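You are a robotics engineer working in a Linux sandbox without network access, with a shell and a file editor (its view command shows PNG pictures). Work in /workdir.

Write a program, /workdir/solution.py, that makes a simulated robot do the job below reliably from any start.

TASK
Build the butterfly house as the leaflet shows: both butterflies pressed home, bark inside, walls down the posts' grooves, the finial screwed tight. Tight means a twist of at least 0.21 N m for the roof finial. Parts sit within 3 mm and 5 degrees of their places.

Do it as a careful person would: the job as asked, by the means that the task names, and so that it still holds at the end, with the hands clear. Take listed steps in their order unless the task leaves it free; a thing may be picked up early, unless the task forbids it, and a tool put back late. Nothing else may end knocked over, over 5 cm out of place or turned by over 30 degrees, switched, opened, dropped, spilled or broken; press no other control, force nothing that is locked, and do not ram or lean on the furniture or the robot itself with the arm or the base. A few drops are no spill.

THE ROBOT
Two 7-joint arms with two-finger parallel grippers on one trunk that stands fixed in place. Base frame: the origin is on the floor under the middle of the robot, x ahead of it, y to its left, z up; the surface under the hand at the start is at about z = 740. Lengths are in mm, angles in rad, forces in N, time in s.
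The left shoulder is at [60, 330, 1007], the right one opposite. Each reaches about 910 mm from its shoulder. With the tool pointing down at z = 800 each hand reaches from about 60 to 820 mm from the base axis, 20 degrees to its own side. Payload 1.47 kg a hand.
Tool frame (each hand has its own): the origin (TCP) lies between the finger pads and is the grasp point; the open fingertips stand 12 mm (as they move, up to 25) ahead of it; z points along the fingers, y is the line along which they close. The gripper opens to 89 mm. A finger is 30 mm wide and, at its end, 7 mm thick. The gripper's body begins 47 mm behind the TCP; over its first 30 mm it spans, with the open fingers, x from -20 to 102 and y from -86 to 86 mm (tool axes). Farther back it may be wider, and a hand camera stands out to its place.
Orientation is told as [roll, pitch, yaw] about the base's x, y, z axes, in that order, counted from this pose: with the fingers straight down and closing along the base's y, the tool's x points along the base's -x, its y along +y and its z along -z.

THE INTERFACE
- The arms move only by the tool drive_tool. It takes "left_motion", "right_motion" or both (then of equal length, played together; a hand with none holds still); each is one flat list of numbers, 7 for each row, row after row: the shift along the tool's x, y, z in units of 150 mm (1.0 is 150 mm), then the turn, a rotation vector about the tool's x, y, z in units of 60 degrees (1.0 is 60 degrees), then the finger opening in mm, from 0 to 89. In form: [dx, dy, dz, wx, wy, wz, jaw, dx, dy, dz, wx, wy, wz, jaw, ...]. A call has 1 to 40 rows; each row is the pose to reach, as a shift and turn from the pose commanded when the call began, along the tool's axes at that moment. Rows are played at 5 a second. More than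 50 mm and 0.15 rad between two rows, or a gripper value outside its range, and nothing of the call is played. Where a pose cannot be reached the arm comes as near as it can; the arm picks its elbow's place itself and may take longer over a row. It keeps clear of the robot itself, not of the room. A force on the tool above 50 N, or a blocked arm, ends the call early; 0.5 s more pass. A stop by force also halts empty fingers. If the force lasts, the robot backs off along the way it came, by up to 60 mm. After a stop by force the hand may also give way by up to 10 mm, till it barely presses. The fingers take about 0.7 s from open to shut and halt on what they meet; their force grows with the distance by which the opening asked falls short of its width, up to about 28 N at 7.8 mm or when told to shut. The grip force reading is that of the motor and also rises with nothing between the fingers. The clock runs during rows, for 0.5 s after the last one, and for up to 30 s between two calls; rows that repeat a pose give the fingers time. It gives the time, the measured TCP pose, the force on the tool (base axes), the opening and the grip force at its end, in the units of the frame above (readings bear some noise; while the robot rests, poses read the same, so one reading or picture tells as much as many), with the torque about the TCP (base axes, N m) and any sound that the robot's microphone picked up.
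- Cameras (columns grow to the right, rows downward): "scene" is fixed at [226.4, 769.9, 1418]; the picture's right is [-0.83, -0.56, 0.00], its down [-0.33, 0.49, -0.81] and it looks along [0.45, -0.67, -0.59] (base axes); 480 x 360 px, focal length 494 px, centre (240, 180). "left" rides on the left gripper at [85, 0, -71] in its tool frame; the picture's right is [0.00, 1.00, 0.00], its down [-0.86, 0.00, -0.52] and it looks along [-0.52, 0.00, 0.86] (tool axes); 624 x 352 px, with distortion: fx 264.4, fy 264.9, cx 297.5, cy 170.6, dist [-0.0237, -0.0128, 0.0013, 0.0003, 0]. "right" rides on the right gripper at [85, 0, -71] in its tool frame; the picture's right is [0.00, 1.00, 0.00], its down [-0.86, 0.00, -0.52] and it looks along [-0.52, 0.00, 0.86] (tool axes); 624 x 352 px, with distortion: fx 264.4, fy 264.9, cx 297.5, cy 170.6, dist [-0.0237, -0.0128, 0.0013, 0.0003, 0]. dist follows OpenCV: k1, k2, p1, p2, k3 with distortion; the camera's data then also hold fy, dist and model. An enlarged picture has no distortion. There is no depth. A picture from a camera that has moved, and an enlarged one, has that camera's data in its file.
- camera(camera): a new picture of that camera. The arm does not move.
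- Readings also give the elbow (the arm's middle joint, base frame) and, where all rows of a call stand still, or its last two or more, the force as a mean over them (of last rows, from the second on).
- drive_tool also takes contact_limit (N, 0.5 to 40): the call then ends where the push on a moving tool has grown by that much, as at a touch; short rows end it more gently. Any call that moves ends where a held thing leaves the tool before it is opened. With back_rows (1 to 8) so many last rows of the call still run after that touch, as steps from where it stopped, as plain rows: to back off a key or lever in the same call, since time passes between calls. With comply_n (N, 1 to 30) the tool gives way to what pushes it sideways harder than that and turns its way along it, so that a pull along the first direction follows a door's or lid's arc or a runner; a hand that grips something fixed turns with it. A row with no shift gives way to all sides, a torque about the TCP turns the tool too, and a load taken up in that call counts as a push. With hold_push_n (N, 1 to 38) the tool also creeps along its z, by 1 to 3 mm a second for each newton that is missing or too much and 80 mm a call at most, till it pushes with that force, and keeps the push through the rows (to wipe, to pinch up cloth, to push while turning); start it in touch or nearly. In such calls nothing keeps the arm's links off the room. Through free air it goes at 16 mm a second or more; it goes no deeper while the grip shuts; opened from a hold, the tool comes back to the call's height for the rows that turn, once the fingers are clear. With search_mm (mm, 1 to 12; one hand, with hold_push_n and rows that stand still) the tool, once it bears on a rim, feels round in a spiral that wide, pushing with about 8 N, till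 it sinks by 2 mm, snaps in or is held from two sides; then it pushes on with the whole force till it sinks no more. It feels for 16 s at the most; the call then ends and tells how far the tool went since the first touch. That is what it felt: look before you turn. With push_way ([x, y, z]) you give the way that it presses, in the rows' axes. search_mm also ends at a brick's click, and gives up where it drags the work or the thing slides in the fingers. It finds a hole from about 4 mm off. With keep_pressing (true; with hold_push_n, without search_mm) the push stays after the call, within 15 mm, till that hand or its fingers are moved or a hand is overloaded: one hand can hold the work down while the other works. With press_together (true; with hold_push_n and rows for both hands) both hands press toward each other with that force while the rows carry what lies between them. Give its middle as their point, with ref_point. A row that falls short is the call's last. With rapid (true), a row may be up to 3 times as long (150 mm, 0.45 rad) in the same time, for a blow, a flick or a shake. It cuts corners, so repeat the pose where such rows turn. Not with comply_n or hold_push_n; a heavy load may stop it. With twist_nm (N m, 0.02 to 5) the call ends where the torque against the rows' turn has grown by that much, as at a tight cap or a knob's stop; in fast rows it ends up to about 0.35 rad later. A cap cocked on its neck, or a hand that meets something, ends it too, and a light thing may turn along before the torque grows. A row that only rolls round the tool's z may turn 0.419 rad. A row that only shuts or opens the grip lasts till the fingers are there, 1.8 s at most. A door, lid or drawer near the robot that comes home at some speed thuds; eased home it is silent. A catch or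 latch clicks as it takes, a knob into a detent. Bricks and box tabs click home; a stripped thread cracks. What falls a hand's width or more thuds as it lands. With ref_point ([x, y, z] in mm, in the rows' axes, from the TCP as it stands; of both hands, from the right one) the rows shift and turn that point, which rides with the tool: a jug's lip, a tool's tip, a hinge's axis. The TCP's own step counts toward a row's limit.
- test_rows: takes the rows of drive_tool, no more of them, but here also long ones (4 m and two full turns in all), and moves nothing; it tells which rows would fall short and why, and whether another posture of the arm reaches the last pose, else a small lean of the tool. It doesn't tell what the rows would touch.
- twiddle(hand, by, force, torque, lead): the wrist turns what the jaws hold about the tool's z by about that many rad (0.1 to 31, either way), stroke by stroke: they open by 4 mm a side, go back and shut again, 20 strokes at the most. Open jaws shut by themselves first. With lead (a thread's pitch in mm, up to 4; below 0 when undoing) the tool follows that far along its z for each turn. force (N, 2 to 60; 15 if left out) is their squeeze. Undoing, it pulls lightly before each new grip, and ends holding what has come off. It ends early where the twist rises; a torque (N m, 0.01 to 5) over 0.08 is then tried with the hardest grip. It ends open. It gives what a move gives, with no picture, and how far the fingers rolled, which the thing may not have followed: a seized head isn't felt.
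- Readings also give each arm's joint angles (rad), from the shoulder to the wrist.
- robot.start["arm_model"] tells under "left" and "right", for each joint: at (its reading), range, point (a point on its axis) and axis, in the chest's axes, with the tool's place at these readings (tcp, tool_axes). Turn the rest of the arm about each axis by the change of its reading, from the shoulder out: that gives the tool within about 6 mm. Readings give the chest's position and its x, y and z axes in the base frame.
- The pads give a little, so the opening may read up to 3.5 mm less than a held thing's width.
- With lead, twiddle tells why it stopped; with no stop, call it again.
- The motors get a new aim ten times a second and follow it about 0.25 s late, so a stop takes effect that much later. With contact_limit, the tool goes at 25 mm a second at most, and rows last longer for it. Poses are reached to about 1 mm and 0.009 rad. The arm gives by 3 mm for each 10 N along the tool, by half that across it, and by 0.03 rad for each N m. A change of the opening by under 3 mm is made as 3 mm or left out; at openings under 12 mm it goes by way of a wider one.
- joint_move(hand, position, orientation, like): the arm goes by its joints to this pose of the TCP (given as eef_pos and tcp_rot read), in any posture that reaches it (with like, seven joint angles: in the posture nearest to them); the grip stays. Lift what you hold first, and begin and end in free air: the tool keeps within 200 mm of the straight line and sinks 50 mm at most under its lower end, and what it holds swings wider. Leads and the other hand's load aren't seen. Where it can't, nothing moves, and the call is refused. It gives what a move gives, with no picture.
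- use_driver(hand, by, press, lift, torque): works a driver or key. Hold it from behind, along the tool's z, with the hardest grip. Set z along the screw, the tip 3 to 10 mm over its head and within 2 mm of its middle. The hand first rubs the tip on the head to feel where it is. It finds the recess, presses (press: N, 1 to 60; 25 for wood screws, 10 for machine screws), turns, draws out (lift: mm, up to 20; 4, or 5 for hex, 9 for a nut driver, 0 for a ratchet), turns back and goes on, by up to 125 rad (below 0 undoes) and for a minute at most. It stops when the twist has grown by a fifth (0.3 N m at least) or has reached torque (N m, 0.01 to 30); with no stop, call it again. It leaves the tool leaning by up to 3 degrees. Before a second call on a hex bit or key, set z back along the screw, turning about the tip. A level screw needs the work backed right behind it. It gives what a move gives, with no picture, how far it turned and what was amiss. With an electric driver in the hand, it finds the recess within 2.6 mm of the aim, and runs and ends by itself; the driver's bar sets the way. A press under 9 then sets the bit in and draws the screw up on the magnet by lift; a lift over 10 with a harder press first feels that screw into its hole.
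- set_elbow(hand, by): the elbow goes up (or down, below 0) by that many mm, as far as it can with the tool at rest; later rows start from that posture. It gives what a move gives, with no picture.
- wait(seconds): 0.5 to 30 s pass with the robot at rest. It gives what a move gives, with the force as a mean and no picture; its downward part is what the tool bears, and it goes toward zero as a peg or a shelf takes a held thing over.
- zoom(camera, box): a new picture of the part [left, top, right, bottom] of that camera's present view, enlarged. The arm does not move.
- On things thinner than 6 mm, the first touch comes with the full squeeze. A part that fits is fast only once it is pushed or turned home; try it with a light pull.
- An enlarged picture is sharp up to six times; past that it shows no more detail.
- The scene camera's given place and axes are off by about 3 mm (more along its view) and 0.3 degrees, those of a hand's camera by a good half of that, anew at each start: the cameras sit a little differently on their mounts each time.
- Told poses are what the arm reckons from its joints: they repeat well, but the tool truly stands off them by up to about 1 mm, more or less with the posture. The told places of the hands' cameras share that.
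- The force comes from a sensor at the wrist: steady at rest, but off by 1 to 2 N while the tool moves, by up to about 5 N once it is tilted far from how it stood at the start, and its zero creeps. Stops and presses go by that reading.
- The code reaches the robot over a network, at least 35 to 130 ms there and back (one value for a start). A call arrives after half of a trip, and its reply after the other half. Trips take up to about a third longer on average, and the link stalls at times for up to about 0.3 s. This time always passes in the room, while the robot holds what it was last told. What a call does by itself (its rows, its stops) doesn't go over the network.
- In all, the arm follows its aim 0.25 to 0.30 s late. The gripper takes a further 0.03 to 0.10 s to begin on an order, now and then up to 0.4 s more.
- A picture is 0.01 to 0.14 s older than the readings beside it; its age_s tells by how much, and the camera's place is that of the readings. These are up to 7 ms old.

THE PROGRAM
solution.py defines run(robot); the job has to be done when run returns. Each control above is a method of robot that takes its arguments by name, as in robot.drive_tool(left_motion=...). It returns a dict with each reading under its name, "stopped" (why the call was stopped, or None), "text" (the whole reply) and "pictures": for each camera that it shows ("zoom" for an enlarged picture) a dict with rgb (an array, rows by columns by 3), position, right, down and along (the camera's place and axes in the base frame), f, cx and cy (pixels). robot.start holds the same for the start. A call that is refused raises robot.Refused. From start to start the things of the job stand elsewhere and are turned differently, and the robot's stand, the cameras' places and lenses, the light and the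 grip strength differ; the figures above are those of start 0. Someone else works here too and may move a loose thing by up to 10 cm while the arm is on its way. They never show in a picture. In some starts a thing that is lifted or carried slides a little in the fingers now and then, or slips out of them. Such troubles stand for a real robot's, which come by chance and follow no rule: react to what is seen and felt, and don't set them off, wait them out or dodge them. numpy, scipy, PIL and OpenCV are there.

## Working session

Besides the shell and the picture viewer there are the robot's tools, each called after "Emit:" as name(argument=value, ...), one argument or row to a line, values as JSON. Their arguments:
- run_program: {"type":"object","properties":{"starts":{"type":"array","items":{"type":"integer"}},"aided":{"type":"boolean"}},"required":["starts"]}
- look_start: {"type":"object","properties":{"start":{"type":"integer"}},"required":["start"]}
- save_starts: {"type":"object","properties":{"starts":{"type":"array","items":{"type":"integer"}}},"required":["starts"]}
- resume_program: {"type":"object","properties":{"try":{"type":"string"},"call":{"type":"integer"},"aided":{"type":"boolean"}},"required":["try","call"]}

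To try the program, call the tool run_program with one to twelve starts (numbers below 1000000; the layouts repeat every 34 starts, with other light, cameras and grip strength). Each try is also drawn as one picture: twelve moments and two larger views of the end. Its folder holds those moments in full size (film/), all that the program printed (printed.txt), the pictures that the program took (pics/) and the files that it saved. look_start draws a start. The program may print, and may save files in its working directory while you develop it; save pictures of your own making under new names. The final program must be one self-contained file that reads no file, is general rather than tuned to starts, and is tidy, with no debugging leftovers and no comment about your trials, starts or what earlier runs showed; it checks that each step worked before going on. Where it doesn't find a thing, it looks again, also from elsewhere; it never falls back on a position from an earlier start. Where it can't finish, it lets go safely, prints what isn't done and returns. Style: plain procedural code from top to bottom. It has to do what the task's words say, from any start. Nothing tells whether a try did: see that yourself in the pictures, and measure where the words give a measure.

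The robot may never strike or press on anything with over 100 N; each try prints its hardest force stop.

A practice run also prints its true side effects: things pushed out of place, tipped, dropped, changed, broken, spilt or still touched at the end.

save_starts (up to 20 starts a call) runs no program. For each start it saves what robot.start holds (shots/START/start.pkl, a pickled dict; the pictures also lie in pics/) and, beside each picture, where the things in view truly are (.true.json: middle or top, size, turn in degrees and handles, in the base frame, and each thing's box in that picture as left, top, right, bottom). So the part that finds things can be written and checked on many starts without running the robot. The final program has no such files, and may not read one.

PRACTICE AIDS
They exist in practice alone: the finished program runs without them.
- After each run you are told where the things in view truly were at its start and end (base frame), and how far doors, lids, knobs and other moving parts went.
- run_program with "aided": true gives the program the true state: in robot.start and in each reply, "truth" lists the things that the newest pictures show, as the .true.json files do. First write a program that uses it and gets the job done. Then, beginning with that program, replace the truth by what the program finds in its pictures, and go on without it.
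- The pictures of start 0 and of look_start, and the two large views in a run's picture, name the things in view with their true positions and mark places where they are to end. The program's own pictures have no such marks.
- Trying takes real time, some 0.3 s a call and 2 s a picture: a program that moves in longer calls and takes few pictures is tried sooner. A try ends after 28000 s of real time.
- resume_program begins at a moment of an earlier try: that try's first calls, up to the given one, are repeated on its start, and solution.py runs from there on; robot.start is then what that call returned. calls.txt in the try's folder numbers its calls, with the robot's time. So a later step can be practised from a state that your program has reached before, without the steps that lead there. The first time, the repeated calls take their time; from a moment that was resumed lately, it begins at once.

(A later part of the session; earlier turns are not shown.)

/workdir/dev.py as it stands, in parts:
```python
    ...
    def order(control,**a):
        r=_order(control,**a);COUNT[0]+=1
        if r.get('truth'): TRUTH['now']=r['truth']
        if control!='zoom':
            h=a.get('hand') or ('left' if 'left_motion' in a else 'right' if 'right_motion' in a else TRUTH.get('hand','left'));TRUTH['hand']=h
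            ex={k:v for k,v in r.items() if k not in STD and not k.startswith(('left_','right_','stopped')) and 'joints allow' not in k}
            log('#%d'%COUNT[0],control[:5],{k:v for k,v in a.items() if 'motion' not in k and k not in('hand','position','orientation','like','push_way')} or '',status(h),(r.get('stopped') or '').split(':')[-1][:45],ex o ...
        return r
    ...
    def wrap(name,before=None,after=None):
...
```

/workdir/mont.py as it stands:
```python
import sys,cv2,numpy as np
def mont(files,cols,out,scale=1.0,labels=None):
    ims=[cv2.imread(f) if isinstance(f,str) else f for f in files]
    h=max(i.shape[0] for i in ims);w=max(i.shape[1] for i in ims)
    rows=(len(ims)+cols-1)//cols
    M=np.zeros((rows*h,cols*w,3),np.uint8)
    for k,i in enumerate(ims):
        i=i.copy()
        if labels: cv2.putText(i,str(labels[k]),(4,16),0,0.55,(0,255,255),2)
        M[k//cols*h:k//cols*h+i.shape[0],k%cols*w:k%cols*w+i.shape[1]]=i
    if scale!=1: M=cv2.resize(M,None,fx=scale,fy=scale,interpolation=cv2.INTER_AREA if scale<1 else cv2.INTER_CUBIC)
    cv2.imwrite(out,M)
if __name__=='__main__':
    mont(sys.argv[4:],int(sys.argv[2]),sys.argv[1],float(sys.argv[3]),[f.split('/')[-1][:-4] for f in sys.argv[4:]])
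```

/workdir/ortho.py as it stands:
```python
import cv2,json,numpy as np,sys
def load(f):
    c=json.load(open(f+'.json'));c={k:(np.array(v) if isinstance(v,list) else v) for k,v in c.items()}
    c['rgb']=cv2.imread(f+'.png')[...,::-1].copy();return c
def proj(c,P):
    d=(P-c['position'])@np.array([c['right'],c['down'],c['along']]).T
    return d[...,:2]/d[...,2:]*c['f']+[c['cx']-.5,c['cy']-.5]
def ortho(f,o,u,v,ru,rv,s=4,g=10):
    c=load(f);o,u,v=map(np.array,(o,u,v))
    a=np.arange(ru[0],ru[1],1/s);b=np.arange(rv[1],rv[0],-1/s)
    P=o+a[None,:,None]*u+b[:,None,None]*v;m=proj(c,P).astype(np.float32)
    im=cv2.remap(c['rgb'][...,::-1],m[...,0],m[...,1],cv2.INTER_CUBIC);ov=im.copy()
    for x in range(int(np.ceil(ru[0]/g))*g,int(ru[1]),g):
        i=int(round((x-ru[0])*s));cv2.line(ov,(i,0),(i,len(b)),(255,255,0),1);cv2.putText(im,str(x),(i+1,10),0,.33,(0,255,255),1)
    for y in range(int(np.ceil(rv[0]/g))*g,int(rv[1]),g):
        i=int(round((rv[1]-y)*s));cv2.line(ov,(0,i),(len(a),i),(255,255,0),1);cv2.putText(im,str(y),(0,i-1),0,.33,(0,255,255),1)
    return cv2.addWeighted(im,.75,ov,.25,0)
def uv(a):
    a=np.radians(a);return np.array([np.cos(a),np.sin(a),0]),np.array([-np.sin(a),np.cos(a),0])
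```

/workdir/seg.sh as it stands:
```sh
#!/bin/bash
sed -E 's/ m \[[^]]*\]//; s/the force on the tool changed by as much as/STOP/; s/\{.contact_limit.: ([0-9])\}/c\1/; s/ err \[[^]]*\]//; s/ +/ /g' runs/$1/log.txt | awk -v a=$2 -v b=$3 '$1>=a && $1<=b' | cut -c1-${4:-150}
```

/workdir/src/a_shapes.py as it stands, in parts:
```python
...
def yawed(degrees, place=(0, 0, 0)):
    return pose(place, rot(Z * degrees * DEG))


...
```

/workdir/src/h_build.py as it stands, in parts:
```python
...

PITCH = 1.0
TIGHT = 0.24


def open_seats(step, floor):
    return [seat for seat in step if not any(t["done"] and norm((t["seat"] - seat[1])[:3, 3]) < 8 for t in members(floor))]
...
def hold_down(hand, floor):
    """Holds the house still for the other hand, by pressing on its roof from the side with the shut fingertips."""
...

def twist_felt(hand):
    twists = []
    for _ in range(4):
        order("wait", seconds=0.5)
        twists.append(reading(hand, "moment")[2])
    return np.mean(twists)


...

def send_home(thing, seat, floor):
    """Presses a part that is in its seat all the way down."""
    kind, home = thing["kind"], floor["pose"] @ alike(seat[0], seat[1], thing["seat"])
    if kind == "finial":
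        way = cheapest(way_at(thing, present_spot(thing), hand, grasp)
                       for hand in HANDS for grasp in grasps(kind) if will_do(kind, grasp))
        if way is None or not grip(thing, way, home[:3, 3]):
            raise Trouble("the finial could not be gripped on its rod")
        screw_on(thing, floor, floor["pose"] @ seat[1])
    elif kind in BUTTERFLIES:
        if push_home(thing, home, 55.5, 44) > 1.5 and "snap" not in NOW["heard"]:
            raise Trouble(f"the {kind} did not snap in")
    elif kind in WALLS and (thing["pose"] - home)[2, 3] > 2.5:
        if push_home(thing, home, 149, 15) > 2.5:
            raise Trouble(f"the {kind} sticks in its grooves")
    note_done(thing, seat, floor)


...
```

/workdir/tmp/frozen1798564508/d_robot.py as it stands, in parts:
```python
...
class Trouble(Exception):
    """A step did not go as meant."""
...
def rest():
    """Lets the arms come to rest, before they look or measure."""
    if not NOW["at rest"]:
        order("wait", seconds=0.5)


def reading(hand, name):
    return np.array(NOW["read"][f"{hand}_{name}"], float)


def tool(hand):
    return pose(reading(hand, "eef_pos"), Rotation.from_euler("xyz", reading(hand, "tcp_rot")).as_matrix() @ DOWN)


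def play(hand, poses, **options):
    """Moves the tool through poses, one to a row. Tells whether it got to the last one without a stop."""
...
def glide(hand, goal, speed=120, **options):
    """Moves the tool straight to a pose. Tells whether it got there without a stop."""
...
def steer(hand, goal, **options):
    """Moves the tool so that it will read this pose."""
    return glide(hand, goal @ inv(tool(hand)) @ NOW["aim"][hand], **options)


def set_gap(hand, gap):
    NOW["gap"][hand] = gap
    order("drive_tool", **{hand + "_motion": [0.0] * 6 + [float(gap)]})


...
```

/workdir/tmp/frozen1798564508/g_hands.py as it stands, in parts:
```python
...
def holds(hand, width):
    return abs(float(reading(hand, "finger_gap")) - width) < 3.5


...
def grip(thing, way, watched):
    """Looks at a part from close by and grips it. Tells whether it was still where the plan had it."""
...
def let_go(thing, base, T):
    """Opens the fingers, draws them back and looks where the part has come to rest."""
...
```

```bash
cd /workdir && cat t26.py; python t26.py 019_start3 019_start4 019_start5 019_start9 019_start11 2>&1 | cut -c1-220 | head -60; cat dev.py
```

```text
import re,sys
for s in sys.argv[1:]:
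    print('==',s);o=[];tw=[]
    for l in open(f'runs/{s}/log.txt'):
        if ' twidd ' in l:
            m=re.search(r"\} (.) at \[(.*?)\] gap.*m \[(.*?)\] (.*)\{'fingers rolled': ([-.\d]+), 'strokes': (\d+)",l)
            o.append(f"\n {l.split()[0]} {m[1]} z{m[2].split()[2]} {'STOP' if m[4].strip() else ''} {m[5]}/{m[6]}")
        elif 'TWIDDLE twist' in l:
            tw.append(float(l.split()[-1]))
            if len(tw)%2==0: o.append('%.2f'%(tw[-1]-tw[-2]))
        elif o and 'FIT refit floor' in l: o.append('floor '+str([float(x) for x in re.search(r"deg \[(.*?)\]",l)[1].split()][:4:3]))
    print(' '.join(o))
== 019_start3

 1648.3 l z1003.8  17.104/6 
 1708.4 l z1001.  15.708/6 
 1752.2 l z1000.3 STOP 5.271/5 0.11 0.08 0.11 0.13 0.14 floor [528.6, 80.8] floor [528.6, 80.8] floor [527.4, 80.8] floor [527.4, 80.8] 
 1868.7 l z999.8 STOP 0.367/2 0.06 0.15 0.09 0.06 0.03 floor [526.9, 78.9] floor [527.0, 78.9] floor [527.1, 78.9] floor [527.1, 78.9] 
 1981.8 l z1000.4 STOP 0.367/2 0.12 0.08 0.12 0.13 0.08 floor [527.1, 75.6] floor [527.1, 75.6] floor [526.8, 75.6] floor [526.8, 75.6] 
 2097.4 l z1000.1 STOP 0.367/2 0.10 0.13 0.12 0.10 0.10 floor [526.4, 72.0] floor [526.4, 72.0] floor [528.6, 72.0] 
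 2223.9 l z999.3 STOP 0.349/2 0.16 0.18 0.18 0.13 0.18 floor [525.7, 66.7] floor [525.6, 66.7] floor [527.2, 66.7] floor [527.2, 66.7] 
 2364.9 l z999.9 STOP 3.875/4 0.12 0.11 0.13 0.12 0.12 floor [524.8, 67.0] floor [522.8, 76.9] floor [523.1, 76.9] floor [523.1, 76.9] 
 2521.7 l z1000.7 STOP 0.017/2 0.07 0.09 0.06 0.05 0.07 floor [524.7, 75.3] floor [522.9, 70.1]
== 019_start4

 1690.1 r z1003.8  21.118/7 
 1750.3 r z1000.5  15.533/6 
 1782.9 r z1000.6 STOP 3.176/4 0.16 0.16 0.18 0.18 0.19 floor [531.7, 91.0] floor [530.6, 92.0] floor [529.4, 17.4] floor [529.3, 17.4] 
 1935.3 l z1000.1 STOP 3.578/5 0.17 0.21 0.17 0.17 0.01 floor [528.3, 16.6] floor [528.3, 15.6] floor [528.4, -111.1] floor [528.4, -111.1] 
 2067.1 l z1000.3 STOP 6.283/5 0.05 0.01 0.08 0.10 0.08 floor [527.3, -112.2] floor [525.0, -115.0] floor [528.0, -34.0] floor [528.0, -34.0] 
 2177.9 l z1000.3 STOP 0.0/2 0.06 0.14 0.06 0.11 0.07 floor [528.1, -34.2] floor [526.9, -35.4] floor [527.4, -51.1] 
 2281.6 l z1000.6 STOP 0.175/2 0.10 0.07 0.07 0.04 0.08 floor [526.3, -52.1] floor [526.6, -50.2] floor [525.6, -63.9] floor [525.6, -63.9] 
 2385.1 l z1000.5 STOP 0.017/2 0.12 0.06 0.09 0.03 0.04 floor [525.9, -69.4] floor [525.9, -69.5] floor [525.8, -69.5] 
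 2521.8 l z1000.5 STOP 5.131/6 0.20 0.20 0.12 0.11 0.14 floor [526.8, -69.9] floor [528.4, -72.0] floor [527.7, 91.3] floor [527.7, 91.3] 
 2625.0 l z1000.9 STOP 0.175/2 0.11 0.08 0.12 0.07 0.15 floor [526.8, 92.0] floor [527.4, 88.9] floor [526.9, 79.4] floor [526.9, 79.4] 
 2727.5 l z1000.8 STOP 0.017/2 0.09 0.07 0.08 0.04 0.11 floor [526.6, 78.5] floor [525.5, 72.2] floor [527.6, 72.3] 
 2841.7 l z1000.5 STOP 0.017/2 0.04 0.05 0.04 0.06 0.02 floor [524.4, 71.5]
== 019_start5

 1512.7 l z1003.6  20.071/7 
 1572.3 l z1001.  15.708/6 
 1597.3 l z1001. STOP 2.269/3 0.10 0.10 0.16 0.11 0.09 floor [531.5, 100.0] floor [531.3, 93.3] floor [531.4, 93.3] floor [531.4, 93.3] 
 1705.0 l z1000.8 STOP 0.506/2 0.12 0.12 0.08 0.11 0.09 floor [533.0, 93.2] floor [531.5, 86.8] floor [531.2, 86.8] floor [531.2, 86.8] 
 1817.7 l z999.9 STOP 0.82/2 0.17 0.12 0.15 0.16 0.15 floor [531.2, 86.9] floor [531.9, 88.7] floor [531.7, 60.4] 
 1941.3 l z1000.2 STOP 4.765/4 0.12 0.07 0.11 0.09 0.07 floor [531.3, 60.2] floor [538.7, 63.6] floor [535.2, 178.9] floor [535.3, 178.8] 
 2065.9 l z1000. STOP 0.017/2 0.09 0.08 0.15 0.09 0.09 floor [535.4, 177.9] floor [535.4, 177.9] floor [535.0, 177.9] floor [535.0, 177.9] 
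 2179.7 l z999.2 STOP 1.082/3 0.18 0.17 0.17 0.15 0.17 floor [535.7, 175.8] floor [533.5, 168.6] floor [534.0, 168.6] 
 2338.4 l z1000.2 STOP 0.175/2 0.09 0.16 0.08 0.08 0.07 floor [531.7, 167.7] floor [531.8, 166.8] floor [532.3, 61.4] floor [532.2, 61.4] 
 2462.6 l z1000.1 STOP 1.99/4 0.15 0.17 0.13 0.06 0.14 floor [531.6, 62.1] floor [531.0, 62.2] floor [530.2, -89.8] floor [530.2, -89.8] 
 2635.2 l z1000.9  18.326/7 
 2655.0 l z1001.5 STOP 0.017/2 0.14 -0.01 0.16 0.11 0.15 floor [528.1, -89.7] floor [535.9, -84.7] floor [535.8, -84.8] floor [535.8, -84.8] 
 2798.7 l z1001.5 STOP 3.91/5 0.18 0.10 0.07 0.09 0.10 floor [533.4, -84.4] floor [540.3, -85.6]
== 019_start9

 1724.8 r z1003.9  21.118/7 
 1784.4 r z1000.7  15.533/6 
 1809.4 r z1000.5 STOP 1.588/3 0.09 0.10 0.11 0.14 0.12 floor [548.3, -89.4] floor [548.5, -90.5] floor [549.4, -124.3] floor [549.4, -124.3] 
 1934.0 l z1000.2 STOP 4.904/4 0.15 0.11 0.17 0.16 0.12 floor [551.6, -124.9] floor [547.3, -125.9] floor [546.5, 70.6] floor [546.5, 70.6] 
 2042.4 l z1001.2 STOP 0.175/2 0.21 0.18 0.22 0.17 0.19 floor [547.0, 70.7] floor [548.4, 71.0] floor [550.4, 45.5] 
 2150.7 l z1000.2 STOP 0.017/2 0.15 0.19 0.15 0.18 0.11 floor [550.8, 45.4] floor [551.2, 43.6] floor [546.9, 31.2] floor [547.0, 31.2] 
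 2259.1 l z1000.8 STOP 0.175/2 0.12 0.11 0.15 0.08 0.08 floor [548.0, 32.1] floor [546.7, 29.6] floor [546.8, 13.9] floor [546.8, 14.0] 
 2371.3 l z1000.6 STOP 1.187/2 0.16 0.19 0.11 0.15 0.15 floor [547.6, 14.1] floor [548.4, 12.7] floor [548.1, -12.4] 
 2487.7 l z1001.1 STOP 0.175/2 0.16 0.15 0.15 0.15 0.15 floor [549.6, -13.0] floor [549.1, -12.7] floor [551.9, -28.3] floor [551.9, -28.3] 
 2610.1 l z1001. STOP 5.463/4 0.17 0.09 0.06 0.07 0.07 floor [552.5, -28.1] floor [550.4, -24.5] floor [551.9, -24.5] floor [551.9, -24.5] 
 2761.8 l z1001.3 STOP 0.873/2 0.15 0.17 0.12 0.14 0.17 floor [551.8, -24.8] floor [554.0, -24.9]
== 019_start11

 1568.9 r z1004.4  17.802/7 
 1628.8 r z1001.6  15.708/6 
 1663.0 r z1001.6 STOP 4.102/4 0.10 0.11 0.07 0.09 0.12 floor [530.8, 90.5] floor [529.4, 90.8] floor [531.3, 62.4] floor [531.3, 62.4] 
 1768.2 l z1000.4 STOP 0.489/2 0.12 0.08 0.12 0.09 0.13 floor [531.2, 61.8] floor [531.2, 61.8] floor [528.8, 61.8] floor [528.8, 61.8] 
 1870.8 l z1000.6 STOP 0.175/2 0.05 0.08 0.14 0.12 0.13 floor [529.7, 60.5] floor [529.9, 60.6] floor [529.1, 45.2] 
import sys,os,json,time
sys.path.insert(0,'/workdir')
import glob as _g
for _f in sorted(_g.glob(os.environ.get('SRC','/workdir/src')+'/*.py')): exec(compile(open(_f).read(),_f,'exec'))
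from ortho import load as load_pic
from mont import mont
np.set_printoptions(precision=2,suppress=True,linewidth=170)
def V(f,corr=(0,0,0)):
    c=load_pic(f);return make_view(c,tuple(np.round(c['position']/3)),corr)
def draw(view,items,blockers=[],scale=1,im=None):
    im=cv2.resize(view['rgb'][...,::-1],None,fx=scale,fy=scale,interpolation=cv2.INTER_CUBIC) if im is None else im
    for model,T in items:
        p,px,n,l=visible_edges(model,T,view,blockers+view['blockers'],most=900)
        if not len(p): continue
        w,s=edge_peaks(view,px,n,7);ok=(s*np.exp(-.5*(w/1.2)**2)).max(1)>.3
        for q,o in zip(px,ok): cv2.circle(im,tuple(np.rint(((q+.5)*scale-.5)*8).astype(int)),5,(0,255,0) if o else (255,0,255),-1,cv2.LINE_AA,3)
    return im
def ypr(T):
    return np.r_[T[:3,3],Rotation.from_matrix(T[:3,:3]).as_euler('ZYX')/DEG]
import pickle
SURV=[0,4,5,6,9,17,22,27,32]
def survey_data(s):
    vs,tr=pickle.load(open(f'/workdir/runs/011_start{s}/views.pkl','rb'))
    for v in vs:
        v['smooth']=cv2.GaussianBlur(v['rgb'].astype(np.float32),(0,0),0.7);v['blockers']=[(gripper_solids(round(v['gap']))[:-3],v['tool'],1.5)]
    return vs,tr
def remount(v,corr):
    C=shifted(inv(v['from base']),inv(v['from base'])[:3,:3]@corr);return dict(v,eye=C[:3,3],**{'from base':inv(C)})
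KIND={'butterfly house floor':'floor','grooved corner post':'post','plain back wall':'back wall','one-slot side wall':'side wall','three-slot front wall':'front wall','bark strip':'bark','butterfly house roof':'roof','copper nectar cup':'cup','roof finial':'finial','orange stem butterfly':'orange butterfly','blue stem butterfly':'blue butterfly'}
def true_pose(t):
    k=KIND[t['name']];c=np.array(t['centre'])
    mid={'floor':(0,-33,122),'post':(0,0,80.5),'bark':(0,0,62.5),'roof':(0,0,34.5),'cup':(0,0,14),'finial':(0,0,20)}.get(k,(0,0,74.5) if 'wall' in k else (0,2,29.5))
    R=rot(Z*(t['yaw']+(90 if k=='bark' else 0))*DEG)
    if 'butterfly' in k or t['tilt']>30: R=R@rot(X*t['tilt']*DEG)
    T=pose(c,R)@pose(-np.array(mid))
    if k in('floor','roof','cup') and t['tilt']==0 and abs(T[2,3]-740)<1.1: T[2,3]=740
    return k,T
@functools.cache
def tiles_of(s):
    vs,tr=survey_data(s);o={}
    for h in HANDS:
        c=mount_error([v for v in vs if v['hand']==h and v['tag']=='cal'][0])
        o[h]=[remount(v,c) for v in vs if v['hand']==h and v['tag'] in('full','tile','cal')]
    return o,[true_pose(t) for t in tr]
def ortho_m(views,T,ru,rv,s=3,g=10):
    a=np.arange(ru[0],ru[1],1/s);b=np.arange(rv[1],rv[0],-1/s)
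    P=at(T,np.stack(np.broadcast_arrays(a[None],b[:,None],0.),-1));im=np.zeros(P.shape[:2]+(3,),np.uint8)
    for v in sorted(views,key=lambda v:v['f']):
        px=project(v,P)[0];ok=in_picture(v,px);im[ok]=cv2.remap(v['rgb'][...,::-1],px.astype(np.float32),None,cv2.INTER_CUBIC)[ok]
    ov=im.copy()
    for x in range(int(np.ceil(ru[0]/g))*g,int(ru[1]),g):
        i=int(round((x-ru[0])*s));cv2.line(ov,(i,0),(i,len(b)),(255,255,0),1)
        if x%(2*g)==0: cv2.putText(im,str(x),(i+1,10),0,.33,(0,0,255),1)
    for y in range(int(np.ceil(rv[0]/g))*g,int(rv[1]),g):
        i=int(round((rv[1]-y)*s));cv2.line(ov,(0,i),(len(a),i),(255,255,0),1);cv2.putText(im,str(y),(0,i-1),0,.33,(0,0,255),1)
    return cv2.addWeighted(im,.75,ov,.25,0)
def true_racks(tr):
    W=[T for k,T in tr if 'wall' in k];P=[T for k,T in tr if k=='post'];B=sorted([T for k,T in tr if k=='bark'],key=lambda T:-T[1,3]);o={}
    F=[T for k,T in tr if k=='front wall'][0];Bk=[T for k,T in tr if k=='back wall'][0];d=(Bk-F)[:3,3]
    c=np.mean([T[:3,3] for T in W],0);o['wall rack']=yawed(np.arctan2(d[1],d[0])/DEG-np.arctan2(100,-104)/DEG,(*c[:2],740))
    P=sorted(P,key=lambda T:T[1,3]);d=(P[-1]-P[0])[:3,3];c=np.mean([T[:3,3] for T in P],0);o['post rack']=yawed(np.arctan2(d[1],d[0])/DEG,(*c[:2],740))
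    d=(B[1]-B[0])[:3,3];o['bark rack']=yawed(np.arctan2(d[1],d[0])/DEG,(*B[0][:2,3],740))@pose((91,0,0))
    return o
ALL=("leaflet","floor","wall rack","bark rack","post rack","roof","side wall","side wall","back wall","front wall","post","post","post","post","bark","bark","orange butterfly","blue butterfly","cup","finial")
def versus(thing,tr):
    "distance of the middle and angle to the nearest true pose"
    k=thing['kind'];c=[T for j,T in tr if j==k]
    if not c or thing['pose'] is None: return (0,0)
    m=SHAPES[k]['middle'];T=thing['pose'];U=min(c,key=lambda U:norm(at(U,m)-at(T,m)))
    n={'roof':4,'cup':72,'bark':2,'post rack':2,'wall rack':2}.get(k,2 if 'wall' in k else 1)
    return norm(at(U,m)-at(T,m)),(min(apart(U,T@yawed(360*i/n))[1] for i in range(n)) if k!='finial' else abs(np.arccos(T[2,2])-np.arccos(U[2,2]))/DEG)
def world(tr):
    "things from a truth list"
    NOW['things']=[];tr=[true_pose(t) for t in tr if t['name'] in KIND];R={}
    for k,T in true_racks(tr).items(): R[k]=add_thing(k);R[k]['pose']=T@pose((0,2.5,0)) if k=='wall rack' else T
    add_thing('leaflet',pose((868,0,740)))
    for k,T in tr:
        t=add_thing(k);seat_in(t,R.get('wall rack' if k in WALLS else k+' rack'),T)
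LOGF=[None]
def log(*a):
    if LOGF[0] is None: LOGF[0]=open('log.txt','w')
    print('%6.1f'%NOW['read']['t'],*a,file=LOGF[0],flush=True)
def start_no(): return int(os.path.basename(os.getcwd()).split('start')[1]) if 'start' in os.getcwd() else int(os.environ.get('START',0))
def status(h):
    r=NOW['read'];return f"{h[0]} at {ypr(tool(h))[:3].round(1)} gap {r[h+'_finger_gap']} f {r[h+'_ft_force']} m {r[h+'_moment']}"
STD=('t','text','pictures','truth','stopped','chest position','chest axes')
TRUTH={};COUNT=[0]
def spy(pictures=True):
    "log calls and fits; save overlays"
    g=globals();_order=g['order'];_fit=g['fit_edges']
    def order(control,**a):
        r=_order(control,**a);COUNT[0]+=1
        if r.get('truth'): TRUTH['now']=r['truth']
        if control!='zoom':
            h=a.get('hand') or ('left' if 'left_motion' in a else 'right' if 'right_motion' in a else TRUTH.get('hand','left'));TRUTH['hand']=h
            ex={k:v for k,v in r.items() if k not in STD and not k.startswith(('left_','right_','stopped')) and 'joints allow' not in k}
            log('#%d'%COUNT[0],control[:5],{k:v for k,v in a.items() if 'motion' not in k and k not in('hand','position','orientation','like','push_way')} or '',status(h),(r.get('stopped') or '').split(':')[-1][:45],ex or '')
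        return r
    def fit_edges(model,T0,errors,views,blockers,about=None,searches=1):
        f=_fit(model,T0,errors,views,blockers,about,searches);who=sys._getframe(1);name=who.f_code.co_name
        if name=='<listcomp>' or name=='<genexpr>': who=sys._getframe(2);name=who.f_code.co_name
        if name=='fit_anew': who=sys._getframe(2);name=who.f_code.co_name
        if name in('refit','refit_held','is_gone','side_view','let_go'):
            th=who.f_locals.get('thing') or who.f_locals['base'];k=th['kind'];tr=[true_pose(t) for t in TRUTH.get('now',[]) if KIND.get(t['name'])==k];d=''
            if tr:
                m=SHAPES[k]['middle'];U=min((T for _,T in tr),key=lambda U:norm(at(U,m)-at(f['pose'],m)));d='vs truth %s'%(at(f['pose'],m)-at(U,m)).round(1)
            n=COUNT[0];log('   FIT',name,k,'m%.2f'%f['match'],'len%d'%f['length'],'moved %.1f mm %.1f deg'%apart(T0,f['pose']),ypr(f['pose']).round(1),'err',error_at(f,f['pose'][:3,3]).round(2),d)
            if pictures:
                os.makedirs('fits',exist_ok=True)
                pickle.dump(dict(kind=k,T0=T0,fit=f,errors=errors,about=about,views=[{a:b for a,b in v.items() if a not in('smooth','shares','blockers')}|dict(bl=[(b[1],len(b[0])) for b in v['blockers']]) for v in views],things=[(t['kind'],t['pose'] if not t['held'] else tool(t['held'])@t['grip'],t is th,t['base'] is th) for t in NOW['things']]),open(f'fits/{n:04d}_{name}_{k.replace(" ","")}.pkl','wb'))
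                cv2.imwrite(f'fits/{n:04d}_{name}_{k.replace(" ","")}.jpg',np.vstack([draw(v,[(model,f['pose'])],blockers) for v in views]),[1,85])
        return f
    g['order']=order;g['fit_edges']=fit_edges
def gauge():
    for h in HANDS:
        set_gap(h,89);e=mount_error(take_view(h,(130,200,470,352)));log('mount',h,e)
        if e is not None: NOW['mount'][h]=e

def sheet(run,names,cols=2,out='tmp/a.png',scale=1):
    "names: 'prefix:index' of overlay strips"
    ims=[]
    for n in names:
        n,_,i=n.partition(':');f=sorted(_g.glob(f'/workdir/runs/{run}/fits/*{n}*.jpg'))[0];im=cv2.imread(f);k=im.shape[0]//350
        ims+=[im[350*j:350*j+350] for j in ([int(c) for c in i] if i else range(k)) if j<k]
    ims+=[ims[0]*0]*(-len(ims)%cols)
    im=np.vstack([np.hstack(ims[i:i+cols]) for i in range(0,len(ims),cols)]);cv2.imwrite('/workdir/'+out,cv2.resize(im,None,fx=scale,fy=scale,interpolation=cv2.INTER_AREA))
def rec(run,name):
    "a saved fit: kind, T0, fit, views, things"
    r=pickle.load(open(sorted(_g.glob(f'/workdir/runs/{run}/fits/*{name}*.pkl'))[0],'rb'))
    for v in r['views']:
        v['smooth']=cv2.GaussianBlur(v['rgb'].astype(np.float32),(0,0),0.7);v['blockers']=[(gripper_solids(round(v['gap']))[:-3],v['tool'],1.5)]+[(gripper_solids(40),T,2.) for T,n in v['bl'][1:2]]
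    r['known']=[(SHAPES[k]['solids'],T,1.) for k,T,me,member in r['things'] if T is not None and not me and not member and k!='leaflet'];return r
def shrink(v,point,most=6):
    k=most/(v['f']/norm(point-v['eye']))
    if k>=1: return v
    w,h=int(624*k),int(350*k);k=w/624;rgb=cv2.resize(v['rgb'],None,fx=k,fy=k,interpolation=cv2.INTER_AREA)
    return dict(v,rgb=rgb,smooth=cv2.GaussianBlur(rgb.astype(np.float32),(0,0),0.7),f=v['f']*k,centre=(v['centre']+.5)*k-.5)
def narrate():
    "log the main events"
    g=globals()
    def wrap(name,before=None,after=None):
        f=g[name]
        def w(*a,**k):
            if before: log(*before(*a))
            try: r=f(*a,**k)
            except Trouble as e:
                if name=='work_on': log('TROUBLE',e)
                raise
            if after: log(*after(r,*a))
            return r
        g[name]=w
    wrap('work_on');wrap('put_down',lambda t:('NOTE put down',t['kind']));wrap('push_home',None,lambda r,t,*a:('PUSHED',t['kind'],round(r,1),NOW['heard']));wrap('note_done',None,None)
    wrap('travel',None,lambda r,h,q:('   travelled, posture off %.2f'%np.abs(reading(h,'joint angles')-q).max(),));wrap('settle_in',None,lambda r,t,T:('NOTE found',t['kind'],ypr(T).round(),t['base'] and t['base']['kind'],'vs truth %.1f mm %.1f deg'%versus(t,[true_pose(x) for x in TRUTH.get('now',[]) if x['name'] in KIND])))
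    wrap('take',lambda t,w,x:('MOVE',t['kind'],w['hand'],w['grasp']['lean'],w['grasp']['width'],ypr(t['pose']).round()),lambda r,*a:('took',) if r else('NOTE not taken',))
    wrap('lower',None,lambda r,t,w,T:('LEFT',r,((tool(w['hand'])@t['grip'])-T)[:3,3].round(1),w['place']['base'] and w['place']['base']['kind'],'drop',w['drop']))
    wrap('let_go',None,lambda r,t,b,T:('SEAT',ypr(t['seat'] if b else t['pose']).round(1)) if t['pose'] is not None else('NOT SEEN',))
    wrap('rehearse',None,lambda r,f,T:('NOTE rehearse',ypr(T)[[0,1,3]].round(),r[0],[m[0]['kind'] for m in r[1]]))
    wrap('twist_felt',None,lambda r,h:('TWIDDLE twist %.3f'%r,))
    wrap('lose',lambda t:('NOTE lost',t['kind']))
    _fw=g['find_way']
    def find_way(*a):
        r=_fw(*a)
        if r is None: pickle.dump(a,open(f'noway{start_no()}_{COUNT[0]}.pkl','wb'));log('NOTE no way',a[0],ypr(forward(a[0],a[1])[7]).round(),ypr(forward(a[0],a[2])[7]).round())
        return r
    g['find_way']=find_way
def built(start,P,upto=7):
    "the world of a layout with the house built on a floor at P"
    from truths import truth
    world(truth(start%34));fl=things_of('floor')[0];fl['pose']=P;NOW['site']=P
    for step in STEPS[:upto]:
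        for x in step:
            t=[t for t in things_of(x[0]) if not t['done']][0];set_pose(t,P@x[1]);note_done(t,x,fl)
    return fl
```

```bash
cd /workdir && cat edit.py
cat > tmp/e1.py <<'E'
import sys; sys.path.insert(0,'/workdir')
from edit import sub
s=open('/workdir/src/h_build.py').read()
a=s.index('def twist_felt');b=s.index('def send_home')
s=s[:a]+'''def turn_finial(thing, by, torque):
    """Turns the finial down the rod, stroke by stroke. Tells whether it met resistance."""
    hand = thing["held"]
    reply = order("twiddle", hand=hand, by=by, lead=PITCH, force=15, torque=torque)
    NOW["aim"][hand], NOW["gap"][hand] = tool(hand), thing["grasp"]["open"]
    thing["sunk"] += reply["fingers rolled"] / (2 * np.pi) * PITCH
    return bool(reply["stopped"])


def twist_taken(thing):
    """The twist that the finial takes from the hardest grip."""
    hand, twists = thing["held"], [0]
    start = NOW["aim"][hand]
    rest()
    slack = reading(hand, "moment")[2]
    set_gap(hand, 0)
    for turn in (4, 8, 12) if holds(hand, thing["grasp"]["width"]) else ():
        play(hand, [start @ yawed(turn)])
        twists.append(reading(hand, "moment")[2] - slack)
    set_gap(hand, thing["grasp"]["open"])
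    glide(hand, start)
    return max(twists)


def screw_on(thing, floor, home):
    """Screws the gripped finial tight and lets go. Its first turns centre the house, which is then held still."""
    helper, way_back = OTHER[thing["held"]], ()
    if thing["sunk"] < 1:
        turn_finial(thing, 12, TORQUES[0])
    with contextlib.suppress(Trouble):
        way_back = hold_down(helper, floor)
    for torque in TORQUES:
        while thing["sunk"] < THREAD + 3 and not turn_finial(thing, 14, torque):
            pass
        thing["done"] = thing["sunk"] > THREAD - 2.5 and twist_taken(thing) > TIGHT
        if thing["done"]:
            break
    for T in way_back:
        steer(helper, T, speed=60)
    let_go(thing, floor, home)
    if not thing["done"]:
        thing["sunk"] = min(thing["sunk"], THREAD)
        raise Trouble("the finial is not tight")


'''+s[b:]
s=s.replace('''PITCH = 1.0
TIGHT = 0.24
''','''PITCH = 1.0
THREAD = 6.0
TIGHT = 0.24
TORQUES = (0.3, 0.35, 0.4)
''')
open('/workdir/src/h_build.py','w').write(s)
d=open('/workdir/dev.py').read()
d=d.replace("wrap('twist_felt',None,lambda r,h:('TWIDDLE twist %.3f'%r,))","wrap('twist_taken',None,lambda r,h:('TWIDDLE twist %.3f'%r,));wrap('hold_down',lambda h,f:('NOTE hold down',h),lambda r,*a:('NOTE held',))")
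open('/workdir/dev.py','w').write(d)
E
python tmp/e1.py; cat show.sh; ./show.sh 019_start2 170 | head -120
```

```text
def sub(f,*pairs):
    s=open('/workdir/src/'+f).read()
    for a,b in zip(pairs[::2],pairs[1::2]):
        assert s.count(a)==1,(f,a,s.count(a));s=s.replace(a,b)
    open('/workdir/src/'+f,'w').write(s)
#!/bin/bash
# show.sh run  : the main events
grep -E "MOVE|PUSHED|TWIDDLE|LEFT|TROUBLE|NO ROUTE|NOT SEEN|SEAT|heard|NOTE" runs/$1/log.txt | sed -E "s/ f \[.*m \[[^]]*\]//" | cut -c1-${2:-130}
  10.8 NOTE found floor [ 735. -141.  738.  177.    0.    0.] None vs truth 2.9 mm 0.4 deg
  10.8 NOTE found wall rack [770. 147. 737. -92.  -0.   2.] None vs truth 0.0 mm 0.0 deg
  10.8 NOTE found bark rack [ 473. -365.  740.  -87.    0.   -0.] None vs truth 0.0 mm 0.0 deg
  10.8 NOTE found post rack [549. 181. 740.  85.   0.  -0.] None vs truth 0.0 mm 0.0 deg
  10.8 NOTE found roof [ 733. -334.  740.   87.    0.   -0.] None vs truth 1.7 mm 0.3 deg
  10.8 NOTE found orange butterfly [ 646. -427.  748. -110.   -0.   80.] None vs truth 3.4 mm 0.5 deg
  10.8 NOTE found blue butterfly [ 607. -171.  747.  -16.   -0.   79.] None vs truth 2.4 mm 0.8 deg
  10.8 NOTE found cup [ 461. -105.  739.  -28.    1.    0.] None vs truth 1.7 mm 1.1 deg
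  10.8 NOTE found finial [ 585. -545.  755.  151.    0.   92.] None vs truth 2.2 mm 0.2 deg
  10.8 NOTE rehearse [ 735. -141.  177.] 3.0 []
  10.8 NOTE rehearse [560. -80.  90.] 0.0 ['floor']
  10.8 MOVE floor right 20 6 [ 735. -141.  738.  177.    0.    0.]
 107.0 LEFT True [-0.3 -0.9  1.6] None drop 0
 110.6 SEAT [560.1 -80.5 740.7  89.6   0.1  -0.1]
 110.6 MOVE cup right 0 30 [ 461. -105.  739.  -28.    1.    0.]
 180.3 LEFT True [0.2 0.3 0.5] floor drop 0
 184.0 SEAT [  0.2 -98.1   8.2 -61.1  -0.2   0.3]
 184.0 MOVE orange butterfly right 60 47.5 [ 646. -427.  748. -110.   -0.   80.]
 242.3 LEFT True [ 0.2 -0.2  0.6] bark rack drop 0
 246.0 SEAT [ 84.5   0.1   8.9 -91.1  -0.    0.6]
 246.0 MOVE orange butterfly right 0 33.5 [ 479. -447.  750. -178.   -0.    1.]
 288.3 LEFT True [ 0.6 -0.2  1.4] floor drop 0
 291.9 SEAT [ -52.8 -108.2   11.4   -0.3   -0.1   -0.2]
 311.5 #232 drive  r at [ 669.1 -128.8  831.7] gap 0.0  {'heard': 'snap'}
 315.0 PUSHED orange butterfly 1.4 snap
 315.0 MOVE blue butterfly right 40 47.5 [ 607. -171.  747.  -16.   -0.   79.]
 379.9 LEFT True [ 0.1 -0.1  0.6] bark rack drop 0
 383.5 SEAT [85.   1.   9.6  0.7  0.1 -0.2]
 383.5 MOVE blue butterfly right 0 33.5 [ 478. -449.  751.  -87.   -0.   -0.]
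 432.1 LEFT True [ 0.6 -0.1  1.2] floor drop 0
 435.8 SEAT [  51.8 -107.7    9.9   -0.    -0.     0.3]
 458.8 #352 drive  r at [670.  -25.4 832. ] gap 0.0  {'heard': 'snap'}
 462.2 PUSHED blue butterfly 1.6 snap
 462.2 MOVE bark right 35 40 [ 471. -275.  748.    3.   -1.   -0.]
 544.3 LEFT True [0.9 0.2 0.4] floor drop 0
 548.0 SEAT [-19.5  -0.2   8.5 -90.    0.    0.7]
 548.0 MOVE bark right 0 40 [ 474. -325.  749.    3.   -0.   -0.]
 597.6 LEFT True [1.  0.6 1.1] bark rack drop 0
 601.2 SEAT [-90.4   0.3   7.7  90.5  -0.2   0.3]
 601.2 MOVE bark left 45 40 [ 472. -275.  749.    3.   -0.    1.]
 677.9 LEFT True [ 0.2  0.1 -0.7] floor drop 0
 681.5 SEAT [18.7 -0.1  8.3 90.3  0.1  0.2]
 681.5 MOVE post right 0 20 [542. 107. 749. 175.   0.   0.]
 754.7 LEFT True [-0.  -0.5 -0.1] floor drop 0
 758.3 SEAT [-45.2 -44.9   9.4  -0.1   0.   -0. ]
 758.3 MOVE post left 0 20 [556. 258. 750.  85.  -0.  -0.]
 826.9 LEFT True [-0.6 -0.3  0.2] floor drop 0
 830.5 SEAT [-44.9  45.    9.4 -89.7   0.1   0. ]
 830.5 MOVE post left 0 20 [551. 206. 749.  85.   0.  -0.]
 895.9 LEFT True [ 0.7 -0.  -0.2] floor drop 0
 899.5 SEAT [ 44.7 -45.1   9.6  90.4   0.2   0.1]
 899.5 MOVE post left 0 20 [547. 156. 749. 175.   0.   0.]
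 946.6 LEFT True [-0.2 -0.6  0.1] floor drop 0
 950.3 SEAT [ 44.8  44.9   9.7 179.8  -0.   -0.2]
 950.3 MOVE side wall right 70 80 [721. 201. 741. -92.  -0.   1.]
1040.3 LEFT True [ 1.1  0.9 39.1] floor drop 39
1043.9 SEAT [-45.3   0.3  18.3 -90.    0.2  -0.6]
1043.9 MOVE side wall left 30 80 [817.  93. 750. -93.  -0.   2.]
1113.0 LEFT True [ 0.2 -0.3 39.5] floor drop 39
1116.6 SEAT [44.7 -0.9 19.9 90.1  0.1  0. ]
1116.6 MOVE back wall left 20 80 [818. 196. 746. -92.  -0.   1.]
1176.2 LEFT True [-0.3 -0.3 40. ] floor drop 39
1179.8 SEAT [  0.   46.3  10.7 180.   -0.    0.1]
1179.8 MOVE front wall right 50 80 [716.  99. 746. -92.   1.  -0.]
1230.1 NOTE lost floor
1230.1 TROUBLE the floor is not where it was
1234.5 NOTE found floor [560. -78. 740.  90.   0.  -0.] None vs truth 0.7 mm 0.4 deg
1242.6 NOTE lost floor
1242.6 TROUBLE the floor is not where it was
1246.9 NOTE found floor [560. -78. 740.  90.  -0.  -0.] None vs truth 0.8 mm 0.4 deg
1253.5 NOTE lost floor
1253.5 TROUBLE the floor is not where it was
1257.4 NOTE found floor [560. -78. 740.  90.   0.  -0.] None vs truth 0.4 mm 0.3 deg
1264.7 NOTE lost floor
1264.7 TROUBLE the floor is not where it was
1269.1 NOTE found floor [560. -79. 740.  90.   0.  -0.] None vs truth 0.9 mm 0.4 deg
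1269.1 NOTE put down front wall
1292.9 NOTE lost front wall
1303.2 NOTE found front wall [738.  72. 773. -91.  -0. 101.] None vs truth 1.5 mm 22.2 deg
1303.2 MOVE front wall right 70 80 [738.  72. 773. -91.  -0. 101.]
1388.0 LEFT True [1.4 0.6 0.4] wall rack drop 0
1392.1 SEAT [51.7 49.4  6.7 -0.   0.2 -0.1]
1392.1 MOVE front wall left 50 80 [816.  93. 746. -92.  -0.  -0.]
1432.7 NOTE lost floor
1432.7 TROUBLE the floor is not where it was
1469.8 NOTE found floor [559. -80. 740.  90.   0.   0.] None vs truth 2.3 mm 0.4 deg
1495.8 NOTE lost floor
1495.8 TROUBLE the floor is not where it was
1529.4 NOTE found floor [559. -80. 740.  90.   0.   0.] None vs truth 2.3 mm 0.4 deg
1556.0 NOTE lost floor
1556.0 TROUBLE the floor is not where it was
1559.7 NOTE found floor [559. -80. 740.  90.   0.   0.] None vs truth 1.7 mm 0.5 deg
1567.2 NOTE lost floor
1567.2 TROUBLE the floor is not where it was
1571.0 NOTE found floor [559. -80. 739.  90.   0.   0.] None vs truth 1.9 mm 0.5 deg
1571.0 NOTE put down front wall
1602.3 #1272 drive  l at [ 569.4 -249.6  880. ] gap 88.7  {'heard': 'thud'}
1602.3 NOTE lost front wall
1616.0 NOTE found front wall [ 480. -240.  768.   87.    1.   99.] None vs truth 2.5 mm 1.5 deg
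1616.0 MOVE front wall right 90 80 [ 480. -240.  768.   87.    1.   99.]
1670.0 NOTE lost wall rack
1670.0 TROUBLE the wall rack is not where it was
1674.4 NOTE found wall rack [770. 147. 740.  88.   0.   0.] None vs truth 0.0 mm 0.0 deg
1682.8 NOTE lost wall rack
1682.8 TROUBLE the wall rack is not where it was
1687.7 NOTE found wall rack [770. 147. 740. -92.  -0.  -0.] None vs truth 0.0 mm 0.0 deg
1697.5 NOTE lost wall rack
1697.5 TROUBLE the wall rack is not where it was
1701.6 NOTE found wall rack [769. 147. 740.  88.   0.   0.] None vs truth 0.0 mm 0.0 deg
1710.1 NOTE lost wall rack
1710.1 TROUBLE the wall rack is not where it was
1714.9 NOTE found wall rack [769. 147. 740.  88.   0.   0.] None vs truth 0.0 mm 0.0 deg
1714.9 NOTE put down front wall
1732.2 NOTE lost front wall
1744.3 NOTE end ['post rack', 'roof', 'finial']
```

```bash
cd /workdir && ./seg.sh 019_start2 1170 1250 190; ls runs/019_start2/fits | awk -F_ '$1>=925 && $1<=990' | tr '\n' ' '
```

```text
1173.7 #920 drive c5 l at [510.8 -78.2 941.4] gap 80.4 f [-0.4, -1.1, -0.5] 
1175.1 #921 drive c4 l at [511. -78.5 937.1] gap 80.4 f [-0.3, -0.5, -0.5] 
1176.2 #922 wait {'seconds': 0.5} l at [511. -78.5 937.2] gap 80.4 f [-0.3, -0.6, -0.5] 
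1176.2 LEFT True [-0.3 -0.3 40. ] floor drop 39
1177.3 #923 drive l at [511.4 -78. 937.2] gap 88.7 f [-0.5, -0.7, -0.3] 
1178.7 #924 drive l at [489.9 -77.9 992.9] gap 88.7 f [-0.6, -0.8, -0.4] 
1179.8 #925 wait {'seconds': 0.5} l at [490.1 -78. 993.1] gap 88.7 f [-0.4, -0.9, -0.3] 
1179.8 FIT refit floor m0.69 len9762 moved 0.6 mm 0.2 deg [559.8 -78.6 740.6 89.8 0.1 -0.1] vs truth [-0.4 -0.5 0.6]
1179.8 FIT refit floor m0.69 len9854 moved 0.6 mm 0.2 deg [559.8 -78.6 740.6 89.8 0.1 -0.1] vs truth [-0.4 -0.5 0.7]
1179.8 FIT let_go back wall m0.78 len2022 moved 9.4 mm 0.1 deg [513.5 -78.4 751.2 -90.3 -0.1 0.2] vs truth [-1.7 0.8 -9.3]
1179.8 FIT let_go back wall m0.61 len3179 moved 12.3 mm 0.2 deg [515.5 -78.5 768.2 -90.3 -0.1 -0.1] vs truth [0.6 0.6 7.7]
1179.8 FIT let_go back wall m0.29 len3663 moved 3.7 mm 0.9 deg [518.3 -78.4 801.4 -90.3 -0.1 1. ] vs truth [ 2.1 0.7 40.9]
1179.8 SEAT [ 0. 46.3 10.7 180. -0. 0.1]
1179.8 MOVE front wall right 50 80 [716. 99. 746. -92. 1. -0.]
1182.2 #928 joint l at [ 489.8 -77.3 1015.9] gap 88.7 f [-0.7, -0.6, -0.9] 
1185.1 #929 joint l at [ 420.6 489.2 1129. ] gap 88.7 f [-0.6, -0.8, -0.3] 
1185.1 travelled, posture off 0.02
1185.9 #930 drive r at [ 420.1 -490.3 1130.1] gap 88.7 f [0.1, -0.4, 0.1] 
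1188.1 #931 joint r at [ 556.4 -448.1 1026. ] gap 88.7 f [-0.1, -0.5, 0.7] 
1190.8 #932 joint r at [ 697.5 -215.3 985.7] gap 88.7 f [0.4, -0.5, 0.3] 
1192.0 #933 wait {'seconds': 0.5} r at [ 697.6 -215.2 985.9] gap 88.7 f [0.4, -0.5, 0.2] 
1192.0 FIT is_gone floor m0.81 len4015 moved 0.7 mm 0.2 deg [559.3 -78.8 740.3 89.6 -0.1 0.1] vs truth [-0.5 -1.2 0.3]
1199.7 #935 drive {'contact_limit': 10} r at [699.7 -52.4 961.2] gap 88.7 f [0.3, -0.7, 0.2] 
1200.9 #936 wait {'seconds': 0.5} r at [699.7 -52.7 961.2] gap 88.7 f [0.4, -0.6, 0.3] 
1200.9 FIT is_gone floor m0.80 len4016 moved 0.7 mm 0.2 deg [559.3 -78.9 740.3 89.6 -0. 0.1] vs truth [-0.5 -1.3 0.2]
1209.0 #938 drive {'contact_limit': 10} r at [652.9 99. 929.7] gap 88.7 f [0.6, -0.5, 0.4] 
1209.0 travelled, posture off 0.08
1210.2 #939 wait {'seconds': 0.5} r at [653. 98.9 929.8] gap 88.7 f [0.6, -0.6, 0.3] 
1210.2 FIT refit wall rack m0.68 len5519 moved 1.8 mm 0.3 deg [770.8 147.6 741. -92.3 0.3 0.1] 
1210.2 FIT refit wall rack m0.69 len5539 moved 1.7 mm 0.4 deg [770.7 147.6 741. -92.4 0.3 0.1] 
1210.2 FIT refit front wall m0.85 len2834 moved 1.9 mm 3.1 deg [718.4 98.1 748.1 -92.2 -0.1 2.4] vs truth [1.4 0.3 1.5]
1212.1 #943 drive r at [646.5 101. 928.8] gap 88.7 f [0.4, -0.3, 0.0] 
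1213.2 #944 wait {'seconds': 0.5} r at [646.4 101.2 928.6] gap 88.7 f [0.3, -0.5, 0.1] 
1216.2 #945 drive c5 r at [693.6 98.5 891.8] gap 88.7 f [0.3, -0.3, 0.2] 
1217.8 #946 drive r at [693.6 98.4 891.9] gap 80.4 f [0.3, -0.3, 0.1] 
1219.2 #947 drive r at [693.6 98.5 936.5] gap 80.4 f [0.4, -0.1, -0.4] 
1219.2 took
1221.4 #948 drive r at [ 693.2 98.5 1054.1] gap 80.4 f [0.7, -0.5, 0.8] 
1223.2 #949 drive r at [ 645.5 20.3 1090.4] gap 80.4 f [0.7, -0.4, -0.6] 
1224.4 #950 wait {'seconds': 0.5} r at [ 645.6 20.4 1090.3] gap 80.4 f [0.7, -0.5, -0.6] 
1224.4 FIT is_gone floor m0.80 len4065 moved 0.7 mm 0.2 deg [559.3 -78.9 740.3 89.6 -0.1 0.1] vs truth [-0.5 -1.3 0.3]
1226.2 #952 drive r at [ 599.4 -59.7 1094.1] gap 80.4 f [0.5, -0.3, 0.2] 
1227.8 #953 drive {'contact_limit': 10} r at [ 586. -79.2 1090.5] gap 80.4 f [0.2, -0.2, 0.1] 
1229.0 #954 joint r at [ 585.9 -79.4 1090.5] gap 80.4 f [0.7, -0.8, 0.1] 
1229.0 travelled, posture off 0.14
1230.1 #955 wait {'seconds': 0.5} r at [ 585.9 -79.4 1090.9] gap 80.4 f [0.5, -0.7, 0.1] 
1230.1 FIT refit floor m0.00 len0 moved 0.0 mm 0.0 deg [559.8 -78.6 740. 89.8 0. 0. ] vs truth [-0.2 -0.7 0. ]
1230.1 FIT refit floor m0.00 len0 moved 0.0 mm 0.0 deg [559.8 -78.6 740. 89.8 0. 0. ] vs truth [-0.2 -0.7 0. ]
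1230.1 NOTE lost floor
1230.1 TROUBLE the floor is not where it was
1233.4 #959 joint l at [ 575.1 229.4 1149.8] gap 88.7 f [-0.5, -1.2, -0.5] 
1233.4 travelled, posture off 0.01
1234.5 #960 wait {'seconds': 0.5} l at [ 575.4 230.3 1149.9] gap 88.7 f [-0.4, -0.9, -0.3] 
1234.5 FIT is_gone wall rack m0.96 len1687 moved 1.3 mm 0.2 deg [769.9 146.9 739.5 -92.2 -0. -0. ] 
1234.5 FIT is_gone post rack m0.88 len1519 moved 1.2 mm 0.2 deg [549.6 181.3 738.9 84.8 -0. -0.1] 
1234.5 NOTE found floor [560. -78. 740. 90. 0. -0.] None vs truth 0.7 mm 0.4 deg
1239.2 #966 joint l at [ 419.6 490.2 1130.1] gap 88.7 f [-0.2, -0.6, 0.0] 
1239.2 travelled, posture off 0.00
1240.0 #967 drive r at [ 586.7 -79.8 1089.4] gap 80.4 f [0.1, -0.4, -0.2] 
1241.4 #968 joint r at [ 586.4 -79.3 1090.1] gap 80.4 f [0.4, -0.2, 0.1] 
1241.4 travelled, posture off 0.02
1242.6 #969 wait {'seconds': 0.5} r at [ 586.5 -79.4 1090.2] gap 80.4 f [0.4, -0.3, 0.2] 
1242.6 FIT refit floor m0.00 len0 moved 0.0 mm 0.0 deg [560.5 -78.4 740. 89.6 0. 0. ] vs truth [ 0.5 -0.6 0. ]
1242.6 FIT refit floor m0.00 len0 moved 0.0 mm 0.0 deg [560.5 -78.4 740. 89.6 0. 0. ] vs truth [ 0.5 -0.6 0. ]
1242.6 NOTE lost floor
1242.6 TROUBLE the floor is not where it was
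1245.8 #973 joint l at [ 574.8 230.5 1150. ] gap 88.7 f [-0.7, -0.9, -0.4] 
1245.8 travelled, posture off 0.02
1246.9 #974 wait {'seconds': 0.5} l at [ 574.8 230.5 1150.1] gap 88.7 f [-0.6, -0.9, -0.3] 
1246.9 FIT is_gone wall rack m0.96 len1718 moved 1.4 mm 0.2 deg [769.6 146.9 739.5 -92.2 0. -0. ] 
1246.9 FIT is_gone post rack m0.89 len1528 moved 1.2 mm 0.2 deg [549.4 181.3 738.9 84.8 -0. -0.1] 
1246.9 NOTE found floor [560. -78. 740. 90. -0. -0.] None vs truth 0.8 mm 0.4 deg
0927_let_go_backwall.jpg 0927_let_go_backwall.pkl 0927_refit_floor.jpg 0927_refit_floor.pkl 0934_is_gone_floor.jpg 0934_is_gone_floor.pkl 0937_is_gone_floor.jpg 0937_is_gone_floor.pkl 0942_refit_frontwall.jpg 0942_refit_frontwall.pkl 0942_refit_wallrack.jpg 0942_refit_wallrack.pkl 0951_is_gone_floor.jpg 0951_is_gone_floor.pkl 0958_refit_floor.jpg 0958_refit_floor.pkl 0963_is_gone_wallrack.jpg 0963_is_gone_wallrack.pkl 0964_is_gone_postrack.jpg 0964_is_gone_postrack.pkl 0972_refit_floor.jpg 0972_refit_floor.pkl 0977_is_gone_wallrack.jpg 0977_is_gone_wallrack.pkl 0978_is_gone_postrack.jpg 0978_is_gone_postrack.pkl 0985_refit_floor.jpg 0985_refit_floor.pkl 0990_is_gone_wallrack.jpg 0990_is_gone_wallrack.pkl 
```

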